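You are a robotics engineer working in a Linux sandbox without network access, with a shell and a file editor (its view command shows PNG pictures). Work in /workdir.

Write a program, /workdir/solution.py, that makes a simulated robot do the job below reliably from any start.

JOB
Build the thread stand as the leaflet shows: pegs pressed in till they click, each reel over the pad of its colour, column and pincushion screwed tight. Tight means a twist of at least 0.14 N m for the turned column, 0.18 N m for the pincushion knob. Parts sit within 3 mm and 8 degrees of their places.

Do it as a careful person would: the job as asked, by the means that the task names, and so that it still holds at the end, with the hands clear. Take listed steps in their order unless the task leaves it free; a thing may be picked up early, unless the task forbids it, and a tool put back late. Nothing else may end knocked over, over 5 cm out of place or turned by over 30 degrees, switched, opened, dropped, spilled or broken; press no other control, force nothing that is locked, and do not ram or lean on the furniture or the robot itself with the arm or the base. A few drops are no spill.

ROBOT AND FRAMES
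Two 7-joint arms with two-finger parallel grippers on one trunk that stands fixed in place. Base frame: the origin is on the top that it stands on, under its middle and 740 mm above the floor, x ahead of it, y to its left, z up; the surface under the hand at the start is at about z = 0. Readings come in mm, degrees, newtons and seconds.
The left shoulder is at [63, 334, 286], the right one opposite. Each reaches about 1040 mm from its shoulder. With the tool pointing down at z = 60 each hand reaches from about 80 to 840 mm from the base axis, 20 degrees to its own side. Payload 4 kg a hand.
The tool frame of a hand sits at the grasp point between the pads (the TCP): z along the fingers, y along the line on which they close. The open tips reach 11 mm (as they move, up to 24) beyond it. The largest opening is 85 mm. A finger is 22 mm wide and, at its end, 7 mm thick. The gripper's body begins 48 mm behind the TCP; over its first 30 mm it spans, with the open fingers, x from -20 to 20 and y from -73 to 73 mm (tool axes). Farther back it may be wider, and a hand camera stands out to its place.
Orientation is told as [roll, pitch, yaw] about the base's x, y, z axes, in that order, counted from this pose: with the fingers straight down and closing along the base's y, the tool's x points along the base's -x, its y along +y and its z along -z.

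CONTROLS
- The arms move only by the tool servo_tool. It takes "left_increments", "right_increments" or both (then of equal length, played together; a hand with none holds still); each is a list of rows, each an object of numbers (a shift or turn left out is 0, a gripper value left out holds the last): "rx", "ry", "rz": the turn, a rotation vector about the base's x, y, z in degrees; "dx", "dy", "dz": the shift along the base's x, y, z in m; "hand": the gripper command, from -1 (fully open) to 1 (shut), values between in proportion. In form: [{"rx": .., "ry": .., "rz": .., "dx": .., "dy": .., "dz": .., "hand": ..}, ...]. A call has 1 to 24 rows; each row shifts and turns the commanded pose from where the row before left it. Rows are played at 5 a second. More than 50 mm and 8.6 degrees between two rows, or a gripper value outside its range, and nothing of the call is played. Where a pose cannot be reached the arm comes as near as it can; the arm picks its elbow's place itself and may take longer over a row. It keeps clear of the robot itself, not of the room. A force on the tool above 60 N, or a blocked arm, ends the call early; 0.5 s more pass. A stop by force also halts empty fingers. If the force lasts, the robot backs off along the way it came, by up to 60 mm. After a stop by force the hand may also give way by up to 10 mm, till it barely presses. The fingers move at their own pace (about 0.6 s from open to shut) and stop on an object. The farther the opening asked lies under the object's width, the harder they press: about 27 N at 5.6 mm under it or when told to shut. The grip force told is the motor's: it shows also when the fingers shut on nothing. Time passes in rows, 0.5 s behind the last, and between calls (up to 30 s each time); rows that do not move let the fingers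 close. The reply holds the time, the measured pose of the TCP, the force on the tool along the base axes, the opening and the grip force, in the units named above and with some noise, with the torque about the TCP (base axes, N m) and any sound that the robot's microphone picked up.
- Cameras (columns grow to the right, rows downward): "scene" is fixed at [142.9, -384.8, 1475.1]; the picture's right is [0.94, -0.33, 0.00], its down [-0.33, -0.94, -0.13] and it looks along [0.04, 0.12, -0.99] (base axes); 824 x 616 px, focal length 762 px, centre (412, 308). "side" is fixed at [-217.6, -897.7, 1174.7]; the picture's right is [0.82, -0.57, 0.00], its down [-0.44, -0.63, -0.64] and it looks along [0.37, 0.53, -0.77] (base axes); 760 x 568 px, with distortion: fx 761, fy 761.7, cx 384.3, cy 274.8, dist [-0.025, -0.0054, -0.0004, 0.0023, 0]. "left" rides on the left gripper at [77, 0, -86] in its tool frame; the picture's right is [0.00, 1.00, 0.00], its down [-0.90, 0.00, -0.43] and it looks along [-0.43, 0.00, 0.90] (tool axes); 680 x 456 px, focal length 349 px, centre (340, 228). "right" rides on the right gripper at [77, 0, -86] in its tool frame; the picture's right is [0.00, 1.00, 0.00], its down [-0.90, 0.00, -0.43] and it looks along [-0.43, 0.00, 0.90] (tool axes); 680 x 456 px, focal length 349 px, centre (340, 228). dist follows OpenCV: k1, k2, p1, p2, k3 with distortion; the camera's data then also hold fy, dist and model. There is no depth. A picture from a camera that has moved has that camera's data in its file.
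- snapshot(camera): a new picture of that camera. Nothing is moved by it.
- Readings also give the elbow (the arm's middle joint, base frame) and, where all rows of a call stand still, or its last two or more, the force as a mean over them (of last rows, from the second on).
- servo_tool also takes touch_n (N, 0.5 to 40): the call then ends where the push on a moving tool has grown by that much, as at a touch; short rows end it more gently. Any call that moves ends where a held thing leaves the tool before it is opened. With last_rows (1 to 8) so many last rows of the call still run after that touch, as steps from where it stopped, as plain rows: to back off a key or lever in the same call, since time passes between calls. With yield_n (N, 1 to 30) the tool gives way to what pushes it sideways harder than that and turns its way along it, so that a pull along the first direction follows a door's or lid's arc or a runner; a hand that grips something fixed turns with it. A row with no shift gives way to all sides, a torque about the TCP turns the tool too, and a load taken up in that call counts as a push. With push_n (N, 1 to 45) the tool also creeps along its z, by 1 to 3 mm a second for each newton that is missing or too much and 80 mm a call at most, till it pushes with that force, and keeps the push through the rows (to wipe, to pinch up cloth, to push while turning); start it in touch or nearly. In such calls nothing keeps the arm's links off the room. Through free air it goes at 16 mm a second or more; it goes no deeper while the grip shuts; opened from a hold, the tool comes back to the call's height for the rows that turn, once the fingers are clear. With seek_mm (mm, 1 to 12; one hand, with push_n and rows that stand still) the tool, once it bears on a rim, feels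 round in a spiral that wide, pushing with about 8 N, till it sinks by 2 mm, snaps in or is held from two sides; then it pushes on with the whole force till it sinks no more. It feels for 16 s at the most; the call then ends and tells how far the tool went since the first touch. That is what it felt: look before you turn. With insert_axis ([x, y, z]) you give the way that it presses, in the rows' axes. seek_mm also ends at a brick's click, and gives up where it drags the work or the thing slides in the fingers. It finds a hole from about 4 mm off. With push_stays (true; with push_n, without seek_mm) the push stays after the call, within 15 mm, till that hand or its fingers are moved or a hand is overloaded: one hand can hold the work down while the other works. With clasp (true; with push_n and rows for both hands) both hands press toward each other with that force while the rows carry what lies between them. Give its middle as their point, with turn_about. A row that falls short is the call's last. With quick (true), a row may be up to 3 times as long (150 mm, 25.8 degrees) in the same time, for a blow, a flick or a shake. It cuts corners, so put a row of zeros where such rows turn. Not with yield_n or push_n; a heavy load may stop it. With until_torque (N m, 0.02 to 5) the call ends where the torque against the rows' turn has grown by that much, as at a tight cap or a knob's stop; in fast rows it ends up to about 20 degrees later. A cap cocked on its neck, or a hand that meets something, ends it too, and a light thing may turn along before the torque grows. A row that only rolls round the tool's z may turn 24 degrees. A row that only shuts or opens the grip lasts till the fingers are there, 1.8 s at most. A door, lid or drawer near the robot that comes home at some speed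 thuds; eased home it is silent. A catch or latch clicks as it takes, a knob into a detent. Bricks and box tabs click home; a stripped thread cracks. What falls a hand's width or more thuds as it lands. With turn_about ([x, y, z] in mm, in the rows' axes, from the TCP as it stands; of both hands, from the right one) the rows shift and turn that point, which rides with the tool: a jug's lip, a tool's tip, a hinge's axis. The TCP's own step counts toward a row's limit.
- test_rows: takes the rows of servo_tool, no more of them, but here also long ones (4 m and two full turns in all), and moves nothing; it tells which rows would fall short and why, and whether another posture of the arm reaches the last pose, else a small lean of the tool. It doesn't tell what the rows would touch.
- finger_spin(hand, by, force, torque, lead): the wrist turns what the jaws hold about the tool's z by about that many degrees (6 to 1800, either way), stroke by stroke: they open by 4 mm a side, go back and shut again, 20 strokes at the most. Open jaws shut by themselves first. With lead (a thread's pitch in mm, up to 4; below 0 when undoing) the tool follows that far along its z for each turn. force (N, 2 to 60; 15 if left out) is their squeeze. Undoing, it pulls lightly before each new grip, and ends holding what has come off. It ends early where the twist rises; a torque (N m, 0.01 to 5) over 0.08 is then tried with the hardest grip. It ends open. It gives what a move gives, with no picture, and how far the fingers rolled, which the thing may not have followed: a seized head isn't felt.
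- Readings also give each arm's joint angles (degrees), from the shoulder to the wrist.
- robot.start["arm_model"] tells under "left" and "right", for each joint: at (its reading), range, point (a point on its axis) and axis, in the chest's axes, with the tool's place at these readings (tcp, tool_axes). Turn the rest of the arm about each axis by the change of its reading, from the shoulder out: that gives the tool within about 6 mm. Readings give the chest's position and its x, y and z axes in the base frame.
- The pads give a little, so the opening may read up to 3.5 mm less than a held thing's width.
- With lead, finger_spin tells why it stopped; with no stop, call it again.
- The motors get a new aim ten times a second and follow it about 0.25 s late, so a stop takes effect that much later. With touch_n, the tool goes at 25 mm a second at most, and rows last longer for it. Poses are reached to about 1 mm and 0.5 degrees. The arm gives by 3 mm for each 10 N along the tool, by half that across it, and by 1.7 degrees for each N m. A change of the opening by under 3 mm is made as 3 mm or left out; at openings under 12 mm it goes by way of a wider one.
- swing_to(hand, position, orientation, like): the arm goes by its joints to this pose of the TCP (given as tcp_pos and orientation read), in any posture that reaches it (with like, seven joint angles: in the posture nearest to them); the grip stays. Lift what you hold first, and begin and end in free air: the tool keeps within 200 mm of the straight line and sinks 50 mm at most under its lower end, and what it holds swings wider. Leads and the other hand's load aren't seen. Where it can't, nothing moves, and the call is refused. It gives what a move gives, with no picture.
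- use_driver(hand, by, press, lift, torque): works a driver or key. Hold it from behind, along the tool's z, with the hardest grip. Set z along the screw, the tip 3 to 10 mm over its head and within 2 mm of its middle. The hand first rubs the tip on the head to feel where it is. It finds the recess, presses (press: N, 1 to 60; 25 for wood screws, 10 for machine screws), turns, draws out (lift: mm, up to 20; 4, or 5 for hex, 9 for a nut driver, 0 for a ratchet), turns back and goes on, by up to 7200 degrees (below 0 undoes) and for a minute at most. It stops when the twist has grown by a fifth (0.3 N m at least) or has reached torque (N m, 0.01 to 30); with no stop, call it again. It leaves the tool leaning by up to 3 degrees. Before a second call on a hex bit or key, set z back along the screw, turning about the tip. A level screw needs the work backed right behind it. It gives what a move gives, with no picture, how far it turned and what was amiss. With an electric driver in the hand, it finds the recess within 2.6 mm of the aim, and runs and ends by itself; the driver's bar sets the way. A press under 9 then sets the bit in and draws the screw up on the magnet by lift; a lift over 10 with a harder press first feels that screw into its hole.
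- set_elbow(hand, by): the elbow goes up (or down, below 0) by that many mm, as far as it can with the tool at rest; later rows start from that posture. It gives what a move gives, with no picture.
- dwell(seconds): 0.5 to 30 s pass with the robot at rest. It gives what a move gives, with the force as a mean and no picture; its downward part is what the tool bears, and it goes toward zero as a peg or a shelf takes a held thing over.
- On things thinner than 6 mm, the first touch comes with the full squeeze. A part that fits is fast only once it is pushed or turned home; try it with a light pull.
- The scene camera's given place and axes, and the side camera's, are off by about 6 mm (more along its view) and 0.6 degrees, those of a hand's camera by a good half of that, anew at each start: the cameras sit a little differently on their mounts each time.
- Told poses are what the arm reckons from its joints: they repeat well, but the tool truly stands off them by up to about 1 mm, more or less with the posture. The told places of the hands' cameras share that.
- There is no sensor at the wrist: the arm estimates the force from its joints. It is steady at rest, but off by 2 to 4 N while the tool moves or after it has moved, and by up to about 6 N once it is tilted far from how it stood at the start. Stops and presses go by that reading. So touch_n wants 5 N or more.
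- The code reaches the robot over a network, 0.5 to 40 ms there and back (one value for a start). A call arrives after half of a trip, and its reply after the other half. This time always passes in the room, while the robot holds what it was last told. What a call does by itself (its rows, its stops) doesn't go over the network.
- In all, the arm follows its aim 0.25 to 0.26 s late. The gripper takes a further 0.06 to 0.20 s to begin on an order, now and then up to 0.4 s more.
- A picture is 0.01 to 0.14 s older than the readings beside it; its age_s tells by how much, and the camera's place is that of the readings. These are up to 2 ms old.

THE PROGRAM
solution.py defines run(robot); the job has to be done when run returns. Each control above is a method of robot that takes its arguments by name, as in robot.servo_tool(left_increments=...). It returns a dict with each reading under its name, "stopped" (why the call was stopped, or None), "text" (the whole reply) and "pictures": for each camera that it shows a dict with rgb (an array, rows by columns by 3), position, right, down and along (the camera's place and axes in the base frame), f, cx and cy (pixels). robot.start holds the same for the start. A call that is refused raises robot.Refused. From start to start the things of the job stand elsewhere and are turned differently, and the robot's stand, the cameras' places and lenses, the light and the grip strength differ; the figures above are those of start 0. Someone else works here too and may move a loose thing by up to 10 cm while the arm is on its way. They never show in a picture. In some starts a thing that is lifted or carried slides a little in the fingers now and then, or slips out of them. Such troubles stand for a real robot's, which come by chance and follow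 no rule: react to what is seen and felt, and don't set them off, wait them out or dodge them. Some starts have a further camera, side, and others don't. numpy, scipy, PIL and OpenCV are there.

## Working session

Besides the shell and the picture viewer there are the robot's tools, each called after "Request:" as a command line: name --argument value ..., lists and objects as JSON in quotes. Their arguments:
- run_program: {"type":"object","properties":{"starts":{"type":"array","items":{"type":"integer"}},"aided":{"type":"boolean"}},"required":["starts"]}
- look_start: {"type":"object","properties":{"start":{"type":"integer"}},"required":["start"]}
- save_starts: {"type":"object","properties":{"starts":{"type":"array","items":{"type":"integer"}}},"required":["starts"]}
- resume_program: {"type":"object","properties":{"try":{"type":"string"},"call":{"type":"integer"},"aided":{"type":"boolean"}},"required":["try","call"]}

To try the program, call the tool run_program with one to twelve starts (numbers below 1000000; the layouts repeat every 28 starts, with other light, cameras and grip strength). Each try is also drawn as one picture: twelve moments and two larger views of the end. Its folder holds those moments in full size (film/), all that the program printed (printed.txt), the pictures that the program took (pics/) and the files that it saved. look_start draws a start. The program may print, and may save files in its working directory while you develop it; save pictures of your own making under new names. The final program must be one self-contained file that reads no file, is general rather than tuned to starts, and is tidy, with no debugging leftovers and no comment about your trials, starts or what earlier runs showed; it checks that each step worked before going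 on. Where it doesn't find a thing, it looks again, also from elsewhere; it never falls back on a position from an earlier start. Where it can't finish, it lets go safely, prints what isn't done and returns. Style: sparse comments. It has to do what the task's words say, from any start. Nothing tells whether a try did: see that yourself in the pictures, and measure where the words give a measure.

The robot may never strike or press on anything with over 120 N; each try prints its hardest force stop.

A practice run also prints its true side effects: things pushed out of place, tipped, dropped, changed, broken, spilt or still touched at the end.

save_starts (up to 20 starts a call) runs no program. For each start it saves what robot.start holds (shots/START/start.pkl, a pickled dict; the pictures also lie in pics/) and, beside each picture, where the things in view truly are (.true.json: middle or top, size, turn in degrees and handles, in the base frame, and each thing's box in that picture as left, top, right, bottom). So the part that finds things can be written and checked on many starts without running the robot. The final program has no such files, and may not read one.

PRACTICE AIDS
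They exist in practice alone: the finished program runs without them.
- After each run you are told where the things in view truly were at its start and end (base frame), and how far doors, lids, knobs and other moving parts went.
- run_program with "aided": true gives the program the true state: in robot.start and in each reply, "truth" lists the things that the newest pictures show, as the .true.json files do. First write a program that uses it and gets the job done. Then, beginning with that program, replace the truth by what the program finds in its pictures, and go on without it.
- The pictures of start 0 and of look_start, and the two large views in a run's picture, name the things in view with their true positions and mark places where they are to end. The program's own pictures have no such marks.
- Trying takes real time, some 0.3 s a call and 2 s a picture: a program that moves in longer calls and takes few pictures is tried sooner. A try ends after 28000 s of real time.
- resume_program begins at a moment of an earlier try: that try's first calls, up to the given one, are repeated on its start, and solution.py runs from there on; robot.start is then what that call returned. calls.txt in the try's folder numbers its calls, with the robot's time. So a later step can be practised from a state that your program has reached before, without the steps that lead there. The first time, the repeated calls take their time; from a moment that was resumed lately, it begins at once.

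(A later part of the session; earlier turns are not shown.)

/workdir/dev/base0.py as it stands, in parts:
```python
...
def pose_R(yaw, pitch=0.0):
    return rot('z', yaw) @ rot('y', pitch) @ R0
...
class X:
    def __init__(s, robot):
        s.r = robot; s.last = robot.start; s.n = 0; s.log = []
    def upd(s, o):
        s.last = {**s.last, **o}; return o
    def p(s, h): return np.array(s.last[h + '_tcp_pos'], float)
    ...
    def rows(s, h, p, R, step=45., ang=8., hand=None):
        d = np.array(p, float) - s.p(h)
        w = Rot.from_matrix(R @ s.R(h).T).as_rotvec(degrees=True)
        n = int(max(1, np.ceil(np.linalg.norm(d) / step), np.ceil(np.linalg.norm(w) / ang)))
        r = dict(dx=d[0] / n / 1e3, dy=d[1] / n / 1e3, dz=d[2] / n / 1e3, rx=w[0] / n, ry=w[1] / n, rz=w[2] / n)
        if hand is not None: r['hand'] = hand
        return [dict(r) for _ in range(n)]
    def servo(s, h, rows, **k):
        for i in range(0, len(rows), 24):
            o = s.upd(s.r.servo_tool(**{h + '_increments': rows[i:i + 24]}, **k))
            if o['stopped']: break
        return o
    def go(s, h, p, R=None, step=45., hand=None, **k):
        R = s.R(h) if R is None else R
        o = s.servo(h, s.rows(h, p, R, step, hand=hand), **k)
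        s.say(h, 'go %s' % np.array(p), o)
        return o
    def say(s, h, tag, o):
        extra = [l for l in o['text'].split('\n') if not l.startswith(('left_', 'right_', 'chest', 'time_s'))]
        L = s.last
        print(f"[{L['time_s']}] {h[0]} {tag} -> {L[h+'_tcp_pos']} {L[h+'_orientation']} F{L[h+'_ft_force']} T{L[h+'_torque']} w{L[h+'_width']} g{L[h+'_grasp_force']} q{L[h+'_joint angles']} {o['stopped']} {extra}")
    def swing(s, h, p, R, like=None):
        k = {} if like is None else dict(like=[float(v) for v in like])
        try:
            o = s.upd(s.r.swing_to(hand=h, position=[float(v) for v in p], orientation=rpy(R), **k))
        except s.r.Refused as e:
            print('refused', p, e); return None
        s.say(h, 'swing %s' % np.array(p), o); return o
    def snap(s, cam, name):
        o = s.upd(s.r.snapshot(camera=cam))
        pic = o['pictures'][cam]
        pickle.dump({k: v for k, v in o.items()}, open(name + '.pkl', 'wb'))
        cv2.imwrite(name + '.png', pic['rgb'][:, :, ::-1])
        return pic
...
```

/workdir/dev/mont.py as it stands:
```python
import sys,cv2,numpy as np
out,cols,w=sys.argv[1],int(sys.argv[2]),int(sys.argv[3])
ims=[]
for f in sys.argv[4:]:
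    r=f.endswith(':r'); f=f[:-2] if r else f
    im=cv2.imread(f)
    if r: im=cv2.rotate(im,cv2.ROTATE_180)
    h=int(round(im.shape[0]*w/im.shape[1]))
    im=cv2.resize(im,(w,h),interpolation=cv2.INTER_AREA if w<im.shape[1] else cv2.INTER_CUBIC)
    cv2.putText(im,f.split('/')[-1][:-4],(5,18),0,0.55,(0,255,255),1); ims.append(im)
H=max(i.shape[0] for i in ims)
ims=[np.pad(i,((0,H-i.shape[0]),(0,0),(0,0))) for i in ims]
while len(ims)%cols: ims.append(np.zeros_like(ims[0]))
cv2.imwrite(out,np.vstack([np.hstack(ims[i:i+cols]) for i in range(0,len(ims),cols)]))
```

View /workdir/my/a.png

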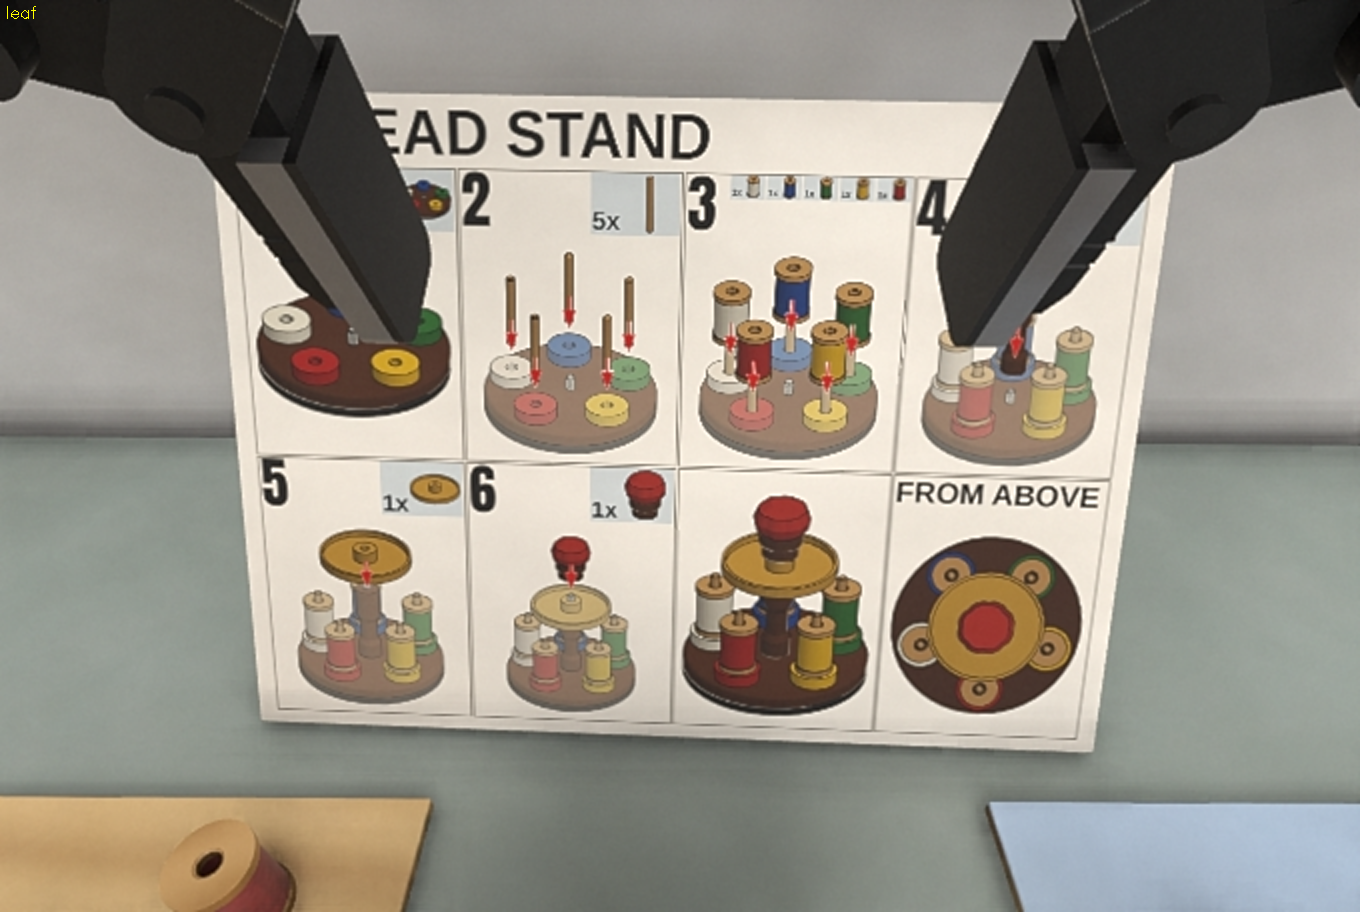

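View /workdir/my/b.png

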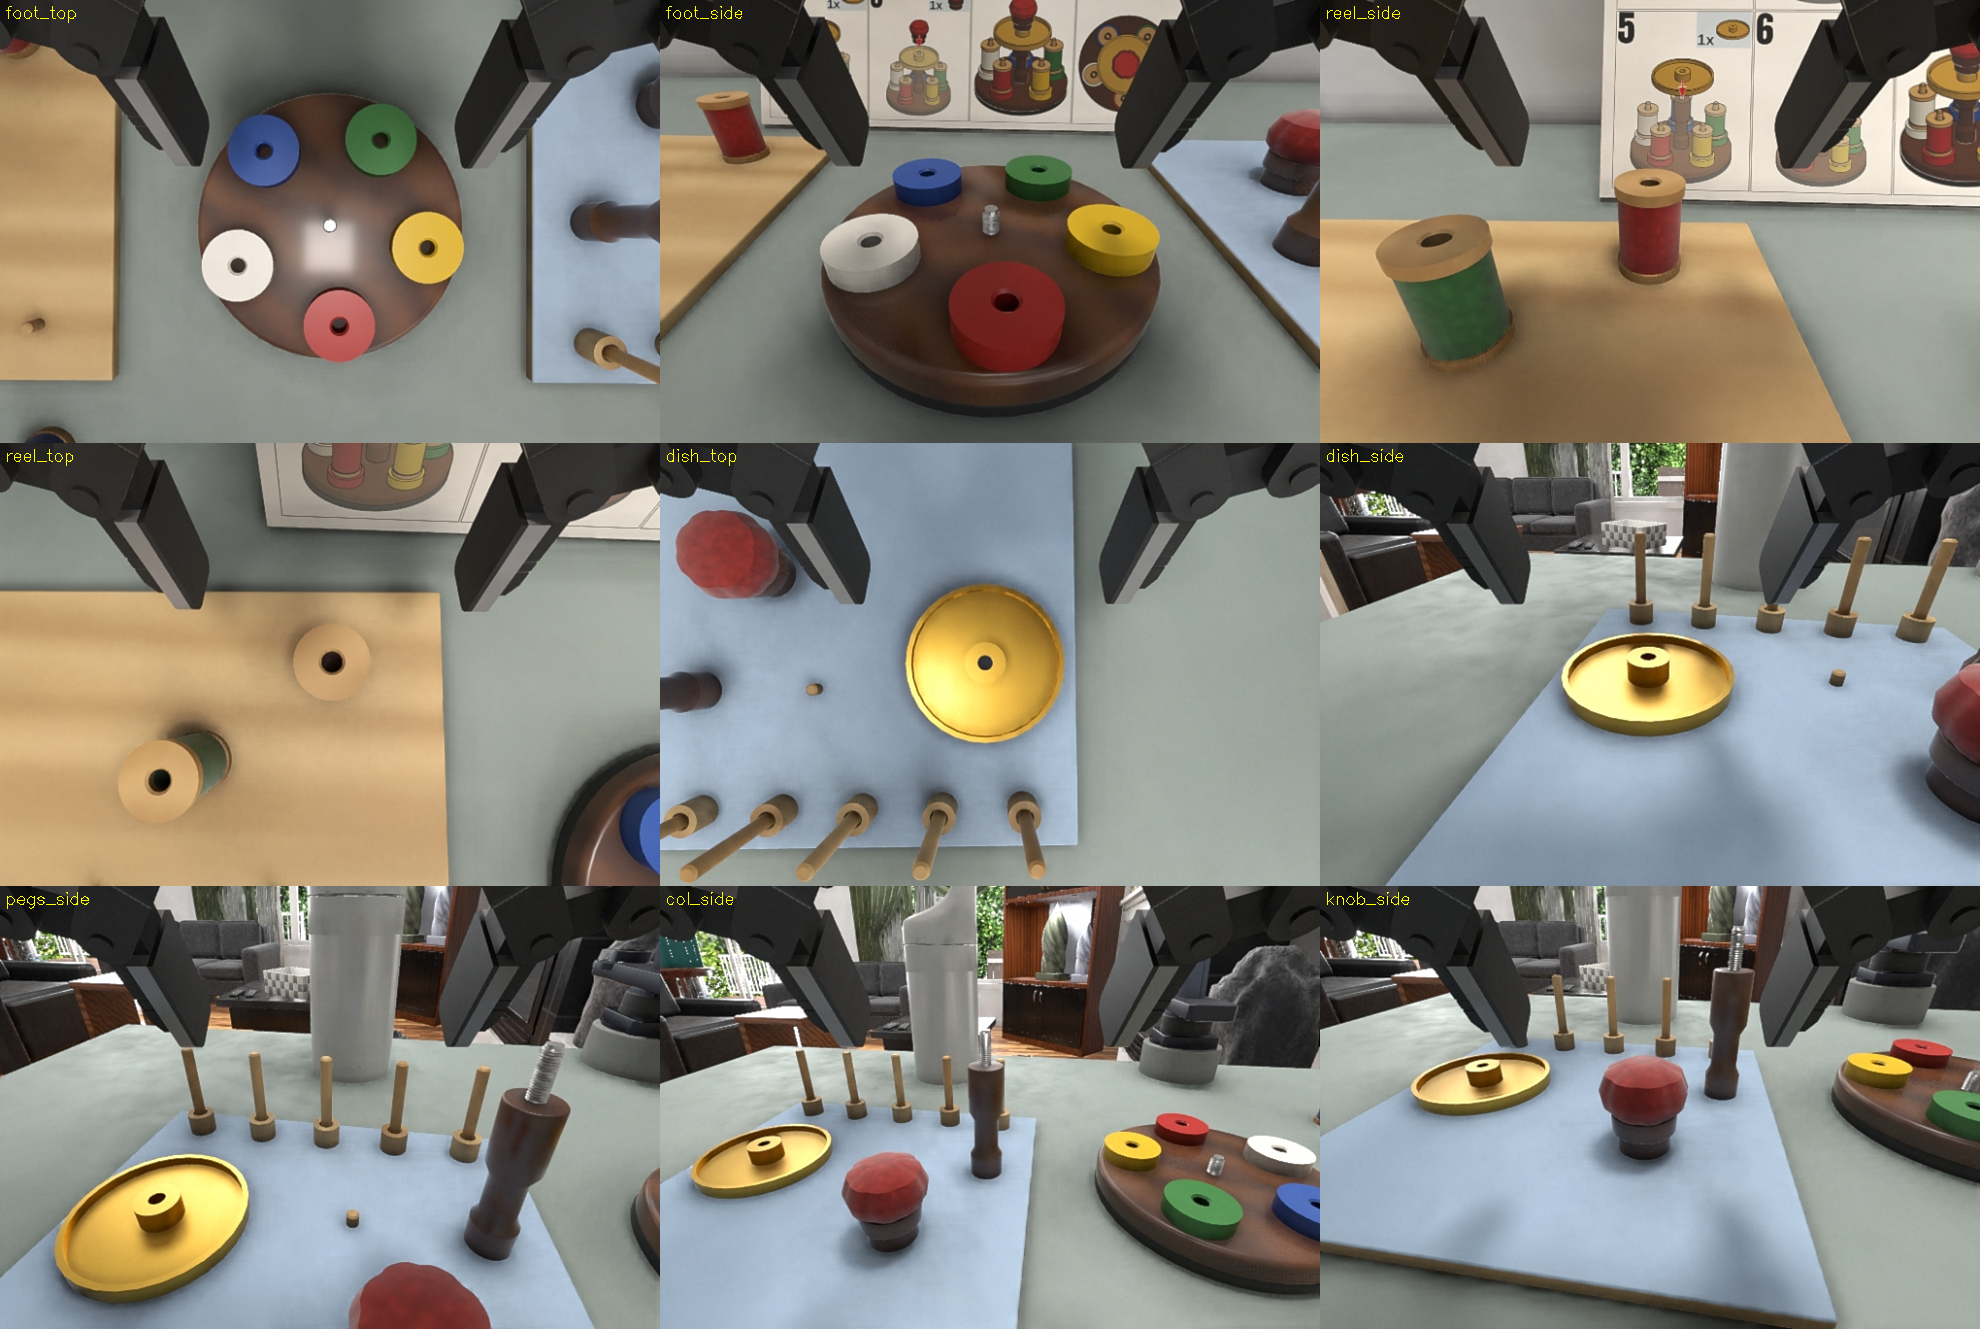

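```bash
cd /workdir; cat > dev/meas.py <<'E'
import pickle,cv2,numpy as np
np.set_printoptions(precision=1,suppress=True)
def load(n,h=None):
    o=pickle.load(open(n,'rb')); return list(o['pictures'].values())[0]
def ortho(pic,c,w,z0,z1,s=6):
    # resample the vertical plane through c facing the camera
    C=pic['position']; d=np.array([c[0]-C[0],c[1]-C[1],0]); d/=np.linalg.norm(d); u=np.array([d[1],-d[0],0])
    a=np.arange(-w,w,1/s); z=np.arange(z1,z0,-1/s)
    P=np.array([c[0],c[1],0])+a[None,:,None]*u+z[:,None,None]*np.array([0,0,1.])-C
    Z=P@pic['along']; mx=(P@pic['right'])/Z*pic['f']+pic['cx']-.5; my=(P@pic['down'])/Z*pic['f']+pic['cy']-.5
    im=cv2.remap(pic['rgb'][:,:,::-1].copy(),mx.astype('f4'),my.astype('f4'),cv2.INTER_CUBIC)
    for zz in range(int(np.ceil(z0/10)*10),int(z1),10):
        y=int((z1-zz)*s); cv2.line(im,(0,y),(14,y),(0,255,255),1); cv2.putText(im,str(zz),(15,y+4),0,.4,(0,255,255),1); cv2.line(im,(w*s-3,y),(w*s+3,y),(0,255,255),1)
    for aa in range(-int(w//10)*10,w,10):
        x=int((aa+w)*s); cv2.line(im,(x,0),(x,14),(0,255,255),1); cv2.putText(im,str(aa),(x-8,26),0,.4,(0,255,255),1)
    return im
if __name__=='__main__':
    d='runs/003_start9/'
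    ims=[ortho(load(d+'knob_side.pkl'),(300,-230),25,-5,125),ortho(load(d+'pegs_side.pkl'),(300,-230),25,-5,125),ortho(load(d+'knob_side.pkl'),(373,-274),32,-5,125),ortho(load(d+'dish_side.pkl'),(225,-380),20,-5,125),ortho(load(d+'reel_side.pkl'),(415,126),25,-5,125),ortho(load(d+'foot_side.pkl'),(297,-69),20,-5,125)]
    cv2.imwrite('my/a.png',np.hstack(ims))
E
python3 dev/meas.py
```

```text
(no output)
```

View /workdir/my/a.png

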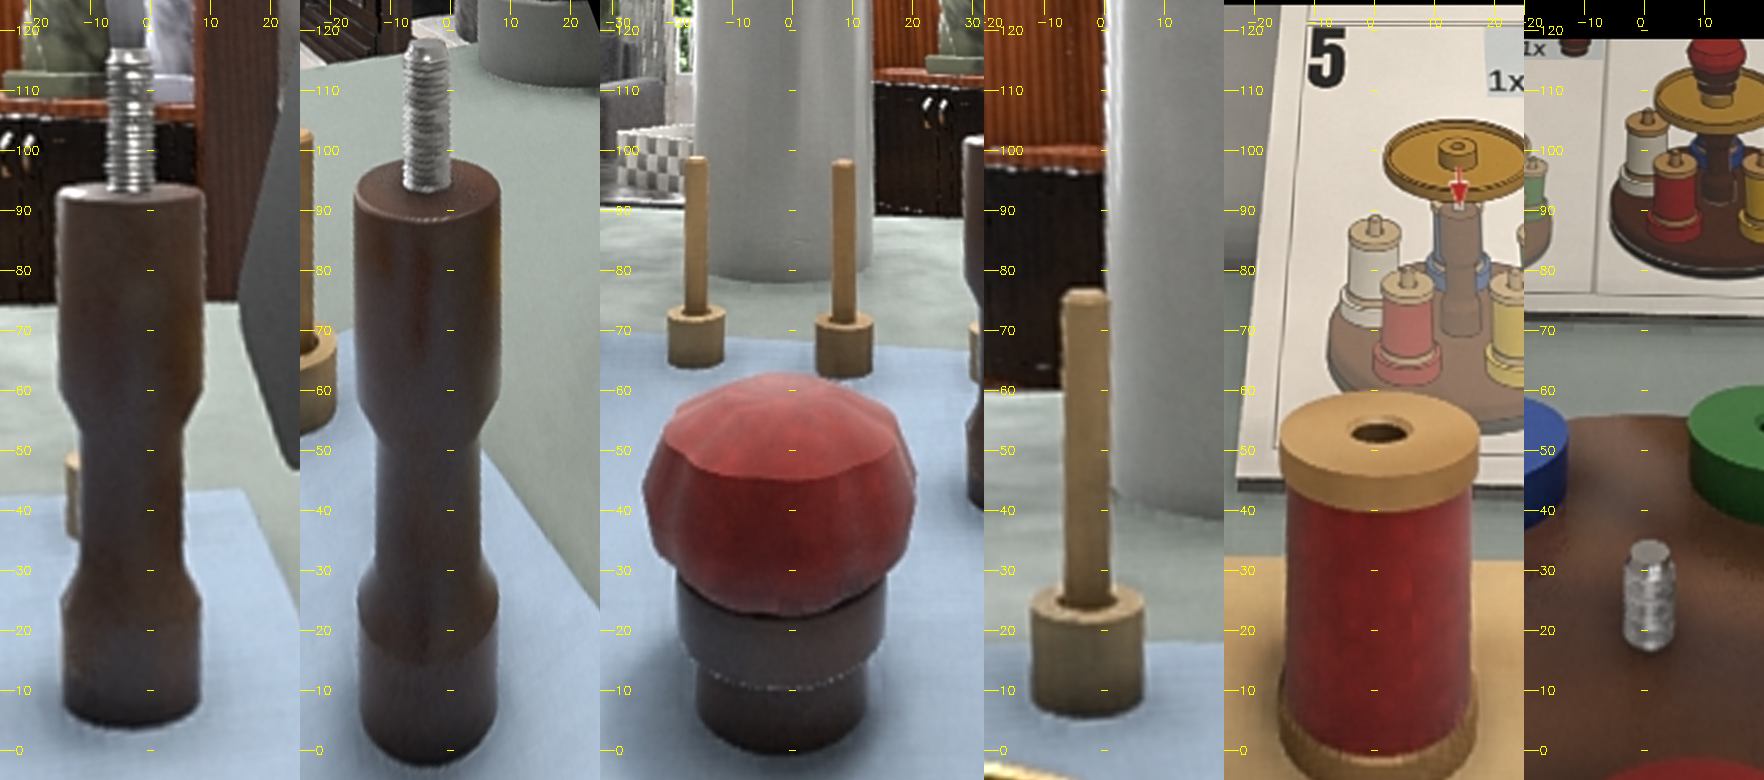

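```bash
cd /workdir; cat > /tmp/t.py <<'E'
import sys; sys.path.insert(0,'dev')
from meas import *
from scipy.optimize import least_squares
# rough foot geometry from hole centres
a=load('runs/003_start9/foot_top.pkl'); b=load('runs/003_start9/foot_side.pkl')
def ray(p,u,v):
    u=680-u*680/660; v=456-v*680/660
    d=p['right']*(u-340)/349+p['down']*(v-228)/349+p['along']; return p['position'],d/np.linalg.norm(d)
for n,ua,ub in [('blue',(264.5,151),(927.5-660,173)),('green',(381.5,139.5),(1038.5-660,169.5)),('yel',(428,247.5),(1112-660,229.5)),('red',(339.5,325.5),(1006.5-660,301)),('white',(238,265.5),(871.5-660,241))]:
    A=np.zeros((3,3));B=np.zeros(3)
    for o,d in [ray(a,*ua),ray(b,*ub)]:
        M=np.eye(3)-np.outer(d,d);A+=M;B+=M@o
    P=np.linalg.solve(A,B); print(n,P,np.hypot(P[0]-297,P[1]+69),np.degrees(np.arctan2(P[1]+69,P[0]-297)))
import json
for s in [0,28,1,29]:
    print(s,[t['centre'] for t in json.load(open(f'shots/{s}/pics/000_scene.true.json'))['things']][:7])
E
python3 /tmp/t.py
cat > dev/e2.py <<'E'
def Rn(phi, tilt=0.0):
    return pose_R(phi - 180, tilt)
def cmd(w):
    return float(np.clip(1 - 2 * w / 85.0, -1, 1))
def grip(x, h, w):
    o = x.servo(h, [dict(hand=cmd(w))]); x.say(h, 'grip %s' % w, o); return o
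def run(robot):
    x = X(robot)
    x.swing('right', [300, -560, 350], Rn(-40))
    x.swing('left', [260, -150, 250], Rn(-20), like=[67, 30, 0, 80, 0, 70, -45])
    o = robot.test_rows(left_increments=[dict(dx=-.035, dy=-.08), dict(dz=-.18)]); print(o['text'])
    o = robot.test_rows(left_increments=[dict(dx=-.1, dy=-.18), dict(dz=-.18), dict(dx=-.1), dict(dy=-.3)]); print(o['text'])
    x.go('left', [225, -230, 150], Rn(-90), hand=cmd(40))
    x.snap('left', 'a_pre')
    x.go('left', [225, -230, 70], Rn(-90), step=25)
    x.go('left', [225, -230, 70], Rn(-90), step=25)
    x.snap('left', 'b_at')
    grip(x, 'left', 0)
    x.go('left', [225, -230, 140], Rn(-90), step=20)
    x.snap('left', 'c_held')
    t = np.radians(186); hole = np.array([297 + 56 * np.cos(t), -69 + 56 * np.sin(t)])
    x.go('left', [*hole, 140], Rn(-90))
    x.go('left', [*hole, 102], Rn(-90), step=15)
    x.go('left', [*hole, 102], Rn(-90), step=15)
    x.snap('left', 'd_over')
    for i in range(16):
        o = x.servo('left', [dict(dz=-0.002), dict(), dict()]); x.say('left', 'push', o)
        if abs(x.last['left_ft_force'][2]) > 45: break
    o = x.upd(robot.snapshot(camera='left')); print([t for t in o['truth'] if 'peg' in t['name'] or 'foot' in t['name']])
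    grip(x, 'left', 30)
    x.go('left', [*hole, 150], Rn(-90), step=15)
    x.snap('left', 'e_done')
E
cat dev/base0.py dev/e2.py > solution.py
```

```text
blue [338.  -32.4  32. ] 54.922428942329105 41.779383347754475
green [344.7 -99.1  30.9] 56.399633327068365 -32.304045118616244
yel [ 282.7 -125.6   30.4] 58.398039342729376 -104.15548415655036
red [238.5 -74.9  31.5] 58.792217771565284 -174.20001880184708
white [272.8 -17.5  31.6] 56.85236945063819 115.13878993508108
0 [[358.0, -145.0, 18.0], [381.0, 148.0, 31.0], [152.0, 214.0, 23.0], [324.0, 262.0, 23.0], [222.0, 33.0, 31.0], [159.0, 126.0, 23.0], [324.0, -586.0, 14.0]]
28 [[358.0, -145.0, 18.0], [381.0, 148.0, 31.0], [152.0, 214.0, 23.0], [324.0, 262.0, 23.0], [222.0, 33.0, 31.0], [159.0, 126.0, 23.0], [324.0, -586.0, 14.0]]
1 [[267.0, 189.0, 18.0], [247.0, 606.0, 26.0], [215.0, 517.0, 31.0], [252.0, 350.0, 31.0], [170.0, 404.0, 31.0], [110.0, 531.0, 23.0], [271.0, -220.0, 15.0]]
29 [[267.0, 188.0, 18.0], [247.0, 605.0, 26.0], [215.0, 517.0, 31.0], [252.0, 350.0, 31.0], [170.0, 404.0, 31.0], [271.0, -220.0, 15.0], [175.0, 20.0, 42.0]]
```

Request:
run_program --starts '[9]' --aided true

```text
start 9: the program ran to its end; ended at 49 s after 36 calls; force stops 0; side effects: none; picture: runs/004_start9/film.png
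truly, at the start (base frame, mm): thread stand foot middle [297.0, -69.0, 18.0], turned -84.0 degrees; red cotton reel middle [415.0, 126.0, 31.0], turned -25.0 degrees; yellow cotton reel middle [151.0, 241.0, 23.0], turned 99.0 degrees; green cotton reel middle [367.0, 195.0, 31.0], turned 147.0 degrees; blue cotton reel middle [151.0, 108.0, 23.0], turned -80.0 degrees; white cotton reel middle [206.0, 196.0, 31.0], turned 57.0 degrees; pin dish middle [315.0, -408.0, 16.0], turned -90.0 degrees; wooden peg middle [225.0, -230.0, 42.0], turned -90.0 degrees; wooden peg middle [225.0, -280.0, 42.0], turned -90.0 degrees; wooden peg middle [225.0, -330.0, 42.0], turned -90.0 degrees; wooden peg middle [225.0, -380.0, 42.0], turned -90.0 degrees; wooden peg middle [225.0, -430.0, 42.0], turned -90.0 degrees; turned column middle [300.0, -230.0, 63.0], turned -90.0 degrees; pincushion knob middle [373.0, -274.0, 33.0], turned -179.0 degrees; thread stand board middle [330.0, -330.0, 12.0], turned -90.0 degrees; thread stand leaflet middle [589.0, -50.0, 133.0], turned -92.0 degrees
truly, at the end (base frame, mm): thread stand foot middle [297.0, -69.0, 18.0], turned -84.0 degrees; red cotton reel middle [415.0, 126.0, 31.0], turned -25.0 degrees; yellow cotton reel middle [151.0, 241.0, 23.0], turned 99.0 degrees; green cotton reel middle [367.0, 195.0, 31.0], turned 147.0 degrees; blue cotton reel middle [151.0, 108.0, 23.0], turned -80.0 degrees; white cotton reel middle [206.0, 196.0, 31.0], turned 57.0 degrees; pin dish middle [315.0, -408.0, 16.0], turned -90.0 degrees; wooden peg middle [242.0, -74.0, 56.0], turned -56.0 degrees; wooden peg middle [225.0, -280.0, 42.0], turned -90.0 degrees; wooden peg middle [225.0, -330.0, 42.0], turned -90.0 degrees; wooden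 peg middle [225.0, -380.0, 42.0], turned -90.0 degrees; wooden peg middle [225.0, -430.0, 42.0], turned -90.0 degrees; turned column middle [300.0, -230.0, 63.0], turned -90.0 degrees; pincushion knob middle [373.0, -274.0, 33.0], turned -179.0 degrees; thread stand board middle [330.0, -330.0, 12.0], turned -90.0 degrees; reel board middle [330.0, 200.0, 9.0], turned -90.0 degrees
nts allow a turn about the tool's z of: [210.0, -240.0]"]
[41.4] l push -> [241.9, -75.4, 83.5] [-0.3, -0.4, 90.0] F[0.7, 2.4, 12.5] T[0.17, -0.06, 0.02] w7.9 g29.0 q[56.1, 36.0, -14.7, 104.0, 13.6, 41.9, 11.8] None ["left joints allow a turn about the tool's z of: [210.0, -240.0]", 'heard: snap']
[42.5] l push -> [241.9, -75.6, 83.4] [-0.4, -0.3, 90.0] F[0.3, 3.4, 16.2] T[0.17, -0.06, 0.04] w7.9 g28.8 q[56.1, 36.0, -14.6, 104.1, 13.6, 41.8, 11.8] None ["left joints allow a turn about the tool's z of: [210.0, -240.0]"]
[43.7] l push -> [241.9, -75.8, 82.6] [-0.3, -0.1, 89.9] F[-0.4, 3.6, 17.3] T[0.02, -0.07, 0.0] w7.9 g28.3 q[56.0, 36.0, -14.7, 104.2, 13.6, 41.4, 11.9] None ["left joints allow a turn about the tool's z of: [210.0, -240.0]"]
[44.8] l push -> [242.0, -76.3, 80.8] [-0.3, -0.2, 89.9] F[-0.2, 3.6, 18.0] T[0.06, 0.02, 0.01] w7.9 g29.2 q[56.1, 36.3, -14.6, 104.2, 13.7, 41.2, 11.8] None ["left joints allow a turn about the tool's z of: [210.0, -240.0]"]
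[45.9] l push -> [241.7, -76.4, 77.9] [-0.3, -0.1, 89.9] F[0.4, 2.2, 16.7] T[0.19, 0.05, 0.08] w7.9 g28.8 q[56.1, 36.6, -14.5, 104.4, 13.8, 40.8, 11.7] None ["left joints allow a turn about the tool's z of: [210.0, -240.0]"]
[{'name': 'thread stand foot', 'centre': [297.0, -69.0, 18.0], 'size': [156.0, 156.0, 35.0], 'yaw': -84.0, 'tilt': 0, 'foot_top_z': [0.0, 35.0]}, {'name': 'wooden peg', 'centre': [242.0, -75.0, 56.0], 'size': [8.0, 8.0, 68.0], 'yaw': -57.0, 'tilt': 1, 'foot_top_z': [22.0, 90.0]}, {'name': 'wooden peg', 'centre': [225.0, -280.0, 42.0], 'size': [8.0, 8.0, 68.0], 'yaw': -90.0, 'tilt': 0, 'foot_top_z': [8.0, 76.0]}, {'name': 'wooden peg', 'centre': [225.0, -330.0, 42.0], 'size': [8.0, 8.0, 68.0], 'yaw': -90.0, 'tilt': 0, 'foot_top_z': [8.0, 76.0]}, {'name': 'wooden peg', 'centre': [225.0, -380.0, 42.0], 'size': [8.0, 8.0, 68.0], 'yaw': -90.0, 'tilt': 0, 'foot_top_z': [8.0, 76.0]}, {'name': 'wooden peg', 'centre': [225.0, -430.0, 42.0], 'size': [8.0, 8.0, 68.0], 'yaw': -90.0, 'tilt': 0, 'foot_top_z': [8.0, 76.0]}]
[47.5] l grip 30 -> [241.6, -76.2, 77.8] [-0.3, -0.1, 89.9] F[0.7, -0.2, -0.1] T[0.12, 0.1, 0.07] w30.4 g0.0 q[56.1, 36.5, -14.5, 104.5, 13.8, 40.6, 11.7] None ["left joints allow a turn about the tool's z of: [210.0, -240.0]"]
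[49.0] l go [241.31 -74.85 150.  ] -> [240.2, -74.1, 142.3] [0.0, -0.1, 90.3] F[-1.0, -0.5, 0.2] T[0.03, -0.09, -0.07] w30.4 g0.1 q[54.1, 30.2, -17.0, 100.9, 11.0, 50.6, 13.7] None ["left joints allow a turn about the tool's z of: [210.0, -240.0]"]
```

```bash
cd /workdir; d=runs/004_start9; sed -e 's/\["[a-z]* joints allow[^"]*"//' -e 's/ q\[[^]]*\]//' $d/printed.txt | cut -c1-260 | grep -v "^\[{"; python3 dev/mont.py my/b.png 3 660 $d/{a_pre,b_at,c_held,d_over,e_done}.png:r
```

```text
[8.0] r swing [ 300 -560  350] -> [300.0, -560.0, 349.9] [-0.2, -0.1, 139.9] F[0.0, 1.0, -1.9] T[-0.37, -0.01, -0.19] w85.1 g0.1 None []
[17.8] l swing [ 260 -150  250] -> [259.9, -149.9, 250.2] [0.1, -0.1, 159.9] F[1.2, -0.3, -0.5] T[0.05, 0.25, -0.02] w85.1 g0.1 None []
every row is in reach
left hand would fall short: row 1, 2, 3, 4 (row 1: the arm would meet the other arm; short by 13.0 mm and 0.0 degrees; no clear posture reaches the last pose from here)
[20.2] l go [ 225 -230  150] -> [225.8, -230.2, 150.2] [0.1, 0.2, 90.1] F[0.6, -0.1, -0.3] T[0.06, 0.15, -0.21] w39.6 g0.0 None ]
[21.5] l go [ 225 -230   70] -> [223.3, -230.0, 70.4] [-0.3, 0.0, 90.0] F[0.4, -0.2, 0.3] T[0.11, 0.15, -0.03] w39.6 g0.1 None ]
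[22.3] l go [ 225 -230   70] -> [226.2, -230.5, 70.3] [0.1, -0.1, 90.0] F[1.0, -0.3, 0.2] T[0.13, 0.23, -0.04] w39.6 g0.1 None ]
[23.4] l grip 0 -> [226.0, -230.4, 70.1] [0.2, -0.1, 90.0] F[0.7, -0.2, 0.2] T[0.09, 0.22, -0.03] w7.9 g28.4 None ]
[24.7] l go [ 225 -230  140] -> [224.5, -229.6, 139.9] [0.1, -0.1, 90.0] F[-0.1, -1.0, -0.8] T[0.28, 0.09, -0.16] w7.9 g29.0 None ]
[26.1] l go [241.31 -74.85 140.  ] -> [241.8, -74.9, 140.6] [-0.1, 0.3, 90.0] F[1.3, -0.5, -0.3] T[0.17, 0.21, -0.04] w7.9 g29.1 None ]
[27.2] l go [241.31 -74.85 102.  ] -> [241.4, -74.6, 101.2] [0.0, 0.0, 89.9] F[-0.6, 0.0, -0.6] T[0.0, -0.11, -0.1] w7.9 g29.0 None ]
[27.9] l go [241.31 -74.85 102.  ] -> [241.0, -75.7, 101.9] [0.0, 0.1, 90.0] F[0.1, 1.1, -0.1] T[-0.16, 0.0, -0.09] w7.9 g28.4 None ]
[29.1] l push -> [241.3, -75.2, 99.8] [-0.2, -0.4, 90.0] F[0.4, 0.7, 0.0] T[-0.12, -0.05, -0.08] w7.9 g29.0 None ]
[30.2] l push -> [241.2, -75.0, 97.5] [-0.1, -0.4, 90.0] F[-0.1, -1.0, 0.3] T[0.12, -0.11, -0.11] w7.9 g29.0 None ]
[31.3] l push -> [241.3, -75.0, 95.7] [-0.1, -0.4, 90.0] F[0.8, -0.2, 0.8] T[0.06, 0.02, -0.08] w7.9 g28.3 None ]
[32.5] l push -> [241.2, -74.9, 93.8] [-0.1, -0.4, 90.0] F[0.6, -0.2, -0.1] T[0.01, -0.04, -0.09] w7.9 g29.5 None ]
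[33.6] l push -> [241.6, -75.1, 91.5] [-0.3, -0.3, 90.0] F[2.8, -0.7, -0.7] T[0.03, 0.04, -0.02] w7.9 g28.9 None ]
[34.7] l push -> [241.6, -75.1, 89.3] [-0.2, -0.3, 90.0] F[1.9, -0.7, -0.2] T[0.01, 0.05, -0.03] w7.9 g28.6 None ]
[35.8] l push -> [241.6, -75.1, 88.3] [-0.2, -0.4, 90.0] F[1.8, -0.7, 0.3] T[0.09, 0.08, 0.0] w7.9 g28.6 None ]
[36.9] l push -> [241.5, -75.0, 86.0] [-0.4, -0.4, 90.0] F[3.1, -1.4, -0.7] T[0.18, -0.08, 0.01] w7.9 g28.5 None ]
[38.1] l push -> [241.6, -75.1, 84.6] [-0.2, -0.4, 90.0] F[1.2, -0.7, 1.8] T[0.12, -0.03, 0.03] w7.9 g28.9 None ]
[39.2] l push -> [241.7, -75.3, 84.5] [-0.2, -0.4, 90.0] F[0.7, 0.2, 6.3] T[0.17, -0.01, 0.02] w7.9 g29.0 None ]
[40.3] l push -> [241.6, -75.4, 84.4] [-0.4, -0.4, 90.0] F[1.4, 1.2, 10.2] T[0.21, -0.06, 0.04] w7.9 g29.1 None ]
[41.4] l push -> [241.9, -75.4, 83.5] [-0.3, -0.4, 90.0] F[0.7, 2.4, 12.5] T[0.17, -0.06, 0.02] w7.9 g29.0 None , 'heard: snap']
[42.5] l push -> [241.9, -75.6, 83.4] [-0.4, -0.3, 90.0] F[0.3, 3.4, 16.2] T[0.17, -0.06, 0.04] w7.9 g28.8 None ]
[43.7] l push -> [241.9, -75.8, 82.6] [-0.3, -0.1, 89.9] F[-0.4, 3.6, 17.3] T[0.02, -0.07, 0.0] w7.9 g28.3 None ]
[44.8] l push -> [242.0, -76.3, 80.8] [-0.3, -0.2, 89.9] F[-0.2, 3.6, 18.0] T[0.06, 0.02, 0.01] w7.9 g29.2 None ]
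[45.9] l push -> [241.7, -76.4, 77.9] [-0.3, -0.1, 89.9] F[0.4, 2.2, 16.7] T[0.19, 0.05, 0.08] w7.9 g28.8 None ]
[47.5] l grip 30 -> [241.6, -76.2, 77.8] [-0.3, -0.1, 89.9] F[0.7, -0.2, -0.1] T[0.12, 0.1, 0.07] w30.4 g0.0 None ]
[49.0] l go [241.31 -74.85 150.  ] -> [240.2, -74.1, 142.3] [0.0, -0.1, 90.3] F[-1.0, -0.5, 0.2] T[0.03, -0.09, -0.07] w30.4 g0.1 None ]
```

View /workdir/my/b.png

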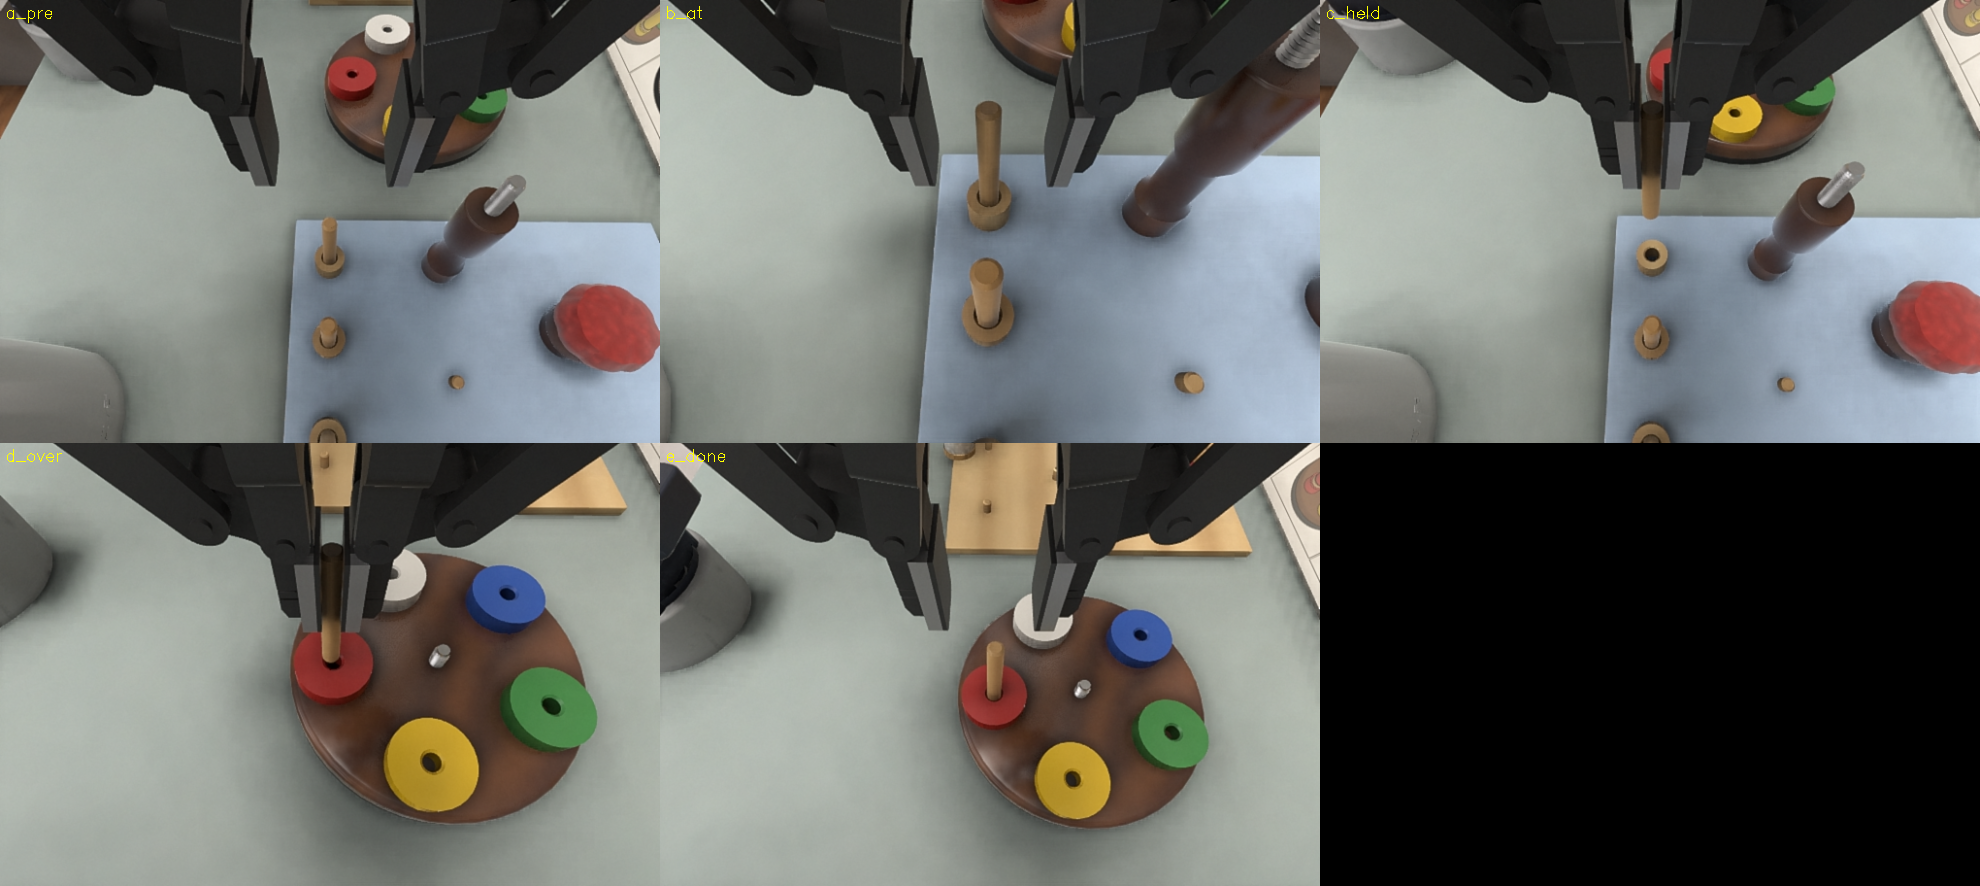

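```bash
cd /workdir; python3 - <<'E'
s=open('dev/base0.py').read()
s=s.replace("s.n = 0; s.log = []","s.cmd = {h: (s.p(h), s.R(h)) for h in ('left', 'right')}")
s=s.replace("""d = np.array(p, float) - s.p(h)
        w = Rot.from_matrix(R @ s.R(h).T)""","""d = np.array(p, float) - s.cmd[h][0]
        w = Rot.from_matrix(R @ s.cmd[h][1].T)""")
s=s.replace("""            if o['stopped']: break
""","""            p, R = s.cmd[h]
            for r in rows[i:i + 24]:
                p = p + 1e3 * np.array([r.get(a, 0) for a in ('dx', 'dy', 'dz')])
                R = Rot.from_rotvec([r.get(a, 0) for a in ('rx', 'ry', 'rz')], degrees=True).as_matrix() @ R
            s.cmd[h] = p, R
            if o['stopped'] or 'push_n' in k: s.sync(h)
            if o['stopped']: break
""")
s=s.replace("    def upd(s, o):","    def sync(s, h): s.cmd[h] = s.p(h), s.R(h)\n    def upd(s, o):")
s=s.replace("R = s.R(h) if R is None else R","R = s.cmd[h][1] if R is None else R")
s=s.replace("s.say(h, 'swing %s'","s.cmd[h] = np.array(p, float), R; s.say(h, 'swing %s'")
s=s.replace("""not l.startswith(('left_', 'right_', 'chest', 'time_s'))]""","""not l.startswith(('left_', 'right_', 'chest', 'time_s')) and 'joints allow' not in l]""")
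s+='''
def Rn(phi, tilt=0.0):
    return pose_R(phi - 180, tilt)
def cmd(w):
    return float(np.clip(1 - 2 * w / 85.0, -1, 1))
def grip(x, h, w):
    o = x.servo(h, [dict(hand=cmd(w))]); x.say(h, 'grip %s' % w, o); return o
def tell(x, *names):
    o = x.upd(x.r.snapshot(camera='scene'))
    for t in o['truth']:
        if any(n in t['name'] for n in names): print('    ', t)
def call(x, h, name, **k):
    o = x.upd(getattr(x.r, name)(**k)); x.sync(h); x.say(h, name + str(k), o); return o
'''
open('dev/base0.py','w').write(s)
E
cat > dev/e3.py <<'E'
def run(robot):
    x = X(robot); h = 'right'
    x.swing('left', [300, 330, 350], Rn(0), like=[0, 0, 0, 90, 0, 80, 0])
    x.swing(h, [300, -230, 200], Rn(30), like=[22, 0, 0, 110, 0, 70, 0])
    x.go(h, [300, -230, 150], hand=cmd(50))
    x.go(h, [300, -230, 92], step=20)
    grip(x, h, 0)
    x.go(h, [300, -230, 150], step=20)
    x.snap(h, 'a_col')
    x.go(h, [297, -69, 150], Rn(47))
    x.go(h, [297, -69, 124], step=15)
    x.snap(h, 'b_col')
    o = x.servo(h, [dict(dz=-0.002)] * 12, touch_n=6); x.say(h, 'touch', o)
    tell(x, 'column', 'foot')
    o = x.servo(h, [dict()] * 3, push_n=10, seek_mm=4); x.say(h, 'seek', o)
    tell(x, 'column', 'foot')
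    for i in range(4):
        o = call(x, h, 'finger_spin', hand=h, by=720, lead=1.25, torque=0.25)
        tell(x, 'column', 'foot')
    x.snap(h, 'c_col')
E
cat dev/base0.py dev/e3.py > solution.py
```

```text
(no output)
```

Request:
run_program --starts '[9]' --aided true

```text
start 9: the program ran to its end; ended at 175 s after 23 calls; force stops 0; side effects: none; picture: runs/005_start9/film.png
truly, at the start (base frame, mm): thread stand foot middle [297.0, -69.0, 18.0], turned -84.0 degrees; red cotton reel middle [415.0, 126.0, 31.0], turned -25.0 degrees; yellow cotton reel middle [151.0, 241.0, 23.0], turned 99.0 degrees; green cotton reel middle [367.0, 195.0, 31.0], turned 147.0 degrees; blue cotton reel middle [151.0, 108.0, 23.0], turned -80.0 degrees; white cotton reel middle [206.0, 196.0, 31.0], turned 57.0 degrees; pin dish middle [315.0, -408.0, 16.0], turned -90.0 degrees; wooden peg middle [225.0, -230.0, 42.0], turned -90.0 degrees; wooden peg middle [225.0, -280.0, 42.0], turned -90.0 degrees; wooden peg middle [225.0, -330.0, 42.0], turned -90.0 degrees; wooden peg middle [225.0, -380.0, 42.0], turned -90.0 degrees; wooden peg middle [225.0, -430.0, 42.0], turned -90.0 degrees; turned column middle [300.0, -230.0, 63.0], turned -90.0 degrees; pincushion knob middle [373.0, -274.0, 33.0], turned -179.0 degrees; thread stand board middle [330.0, -330.0, 12.0], turned -90.0 degrees; thread stand leaflet middle [589.0, -50.0, 133.0], turned -92.0 degrees
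truly, at the end (base frame, mm): thread stand foot middle [296.0, -70.0, 18.0], turned -84.0 degrees; red cotton reel middle [415.0, 126.0, 31.0], turned -25.0 degrees; yellow cotton reel middle [151.0, 241.0, 23.0], turned 99.0 degrees; green cotton reel middle [367.0, 195.0, 31.0], turned 147.0 degrees; blue cotton reel middle [151.0, 108.0, 23.0], turned -80.0 degrees; white cotton reel middle [206.0, 196.0, 31.0], turned 57.0 degrees; pin dish middle [315.0, -408.0, 16.0], turned -90.0 degrees; wooden peg middle [225.0, -230.0, 42.0], turned -90.0 degrees; wooden peg middle [225.0, -280.0, 42.0], turned -90.0 degrees; wooden peg middle [225.0, -330.0, 42.0], turned -90.0 degrees; wooden peg middle [225.0, -380.0, 42.0], turned -90.0 degrees; wooden peg middle [225.0, -430.0, 42.0], turned -90.0 degrees; turned column middle [296.0, -70.0, 77.0], turned -71.0 degrees; pincushion knob middle [373.0, -274.0, 33.0], turned -179.0 degrees; thread stand board middle [330.0, -330.0, 12.0], turned -90.0 degrees; thread stand leaflet middle [589.0, -50.0, 133.0], turned -92.0 degrees
0, 'foot_top_z': [27.0, 136.0]}
[92.5] r finger_spin{'hand': 'right', 'by': 720, 'lead': 1.25, 'torque': 0.25} -> [295.4, -69.8, 108.7] [0.4, 0.1, 49.2] F[-0.8, 0.7, -1.5] T[-0.2, -0.11, -0.22] w37.6 g0.1 q[83.3, 29.3, 49.4, 121.9, -33.4, 43.4, -143.0] None ['fingers rolled: 720.0', 'strokes: 5']
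     {'name': 'thread stand foot', 'centre': [296.0, -70.0, 18.0], 'size': [156.0, 156.0, 35.0], 'yaw': -84.0, 'tilt': 0, 'foot_top_z': [0.0, 35.0]}
     {'name': 'turned column', 'centre': [296.0, -70.0, 79.0], 'size': [25.0, 25.0, 109.0], 'yaw': -69.0, 'tilt': 0, 'foot_top_z': [25.0, 134.0]}
[151.9] r finger_spin{'hand': 'right', 'by': 720, 'lead': 1.25, 'torque': 0.25} -> [296.2, -69.4, 106.4] [0.6, -0.2, 48.9] F[-1.1, 0.9, -3.1] T[-0.17, 0.0, -0.03] w37.6 g0.0 q[82.9, 29.4, 48.9, 122.2, -34.1, 42.7, -142.5] None ['fingers rolled: 720.0', 'strokes: 5']
     {'name': 'thread stand foot', 'centre': [296.0, -70.0, 18.0], 'size': [156.0, 156.0, 35.0], 'yaw': -84.0, 'tilt': 0, 'foot_top_z': [0.0, 35.0]}
     {'name': 'turned column', 'centre': [296.0, -70.0, 77.0], 'size': [25.0, 25.0, 109.0], 'yaw': -69.0, 'tilt': 0, 'foot_top_z': [22.0, 131.0]}
[163.3] r finger_spin{'hand': 'right', 'by': 720, 'lead': 1.25, 'torque': 0.25} -> [296.8, -69.1, 106.4] [0.2, -0.2, 41.5] F[0.1, 2.4, -2.2] T[-0.45, -0.05, -0.04] w37.6 g0.1 q[84.5, 30.2, 51.1, 122.2, -35.2, 43.3, -148.9] the twist at the wrist rose to the torque asked for ['fingers rolled: 1.0', 'strokes: 2', 'stopped: the twist at the wrist rose to the torque asked for']
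     {'name': 'thread stand foot', 'centre': [296.0, -70.0, 18.0], 'size': [156.0, 156.0, 35.0], 'yaw': -84.0, 'tilt': 0, 'foot_top_z': [0.0, 35.0]}
     {'name': 'turned column', 'centre': [296.0, -70.0, 77.0], 'size': [25.0, 25.0, 109.0], 'yaw': -72.0, 'tilt': 0, 'foot_top_z': [22.0, 131.0]}
[174.5] r finger_spin{'hand': 'right', 'by': 720, 'lead': 1.25, 'torque': 0.25} -> [297.1, -68.9, 106.2] [0.1, -0.1, 37.5] F[-1.9, 1.2, -3.8] T[-0.28, -0.14, -0.18] w37.6 g0.1 q[85.2, 30.7, 52.2, 122.1, -35.9, 43.7, -152.2] the twist at the wrist rose to the torque asked for ['fingers rolled: 2.0', 'strokes: 2', 'stopped: the twist at the wrist rose to the torque asked for']
     {'name': 'thread stand foot', 'centre': [296.0, -70.0, 18.0], 'size': [156.0, 156.0, 35.0], 'yaw': -84.0, 'tilt': 0, 'foot_top_z': [0.0, 35.0]}
     {'name': 'turned column', 'centre': [296.0, -70.0, 77.0], 'size': [25.0, 25.0, 109.0], 'yaw': -71.0, 'tilt': 0, 'foot_top_z': [22.0, 131.0]}
```

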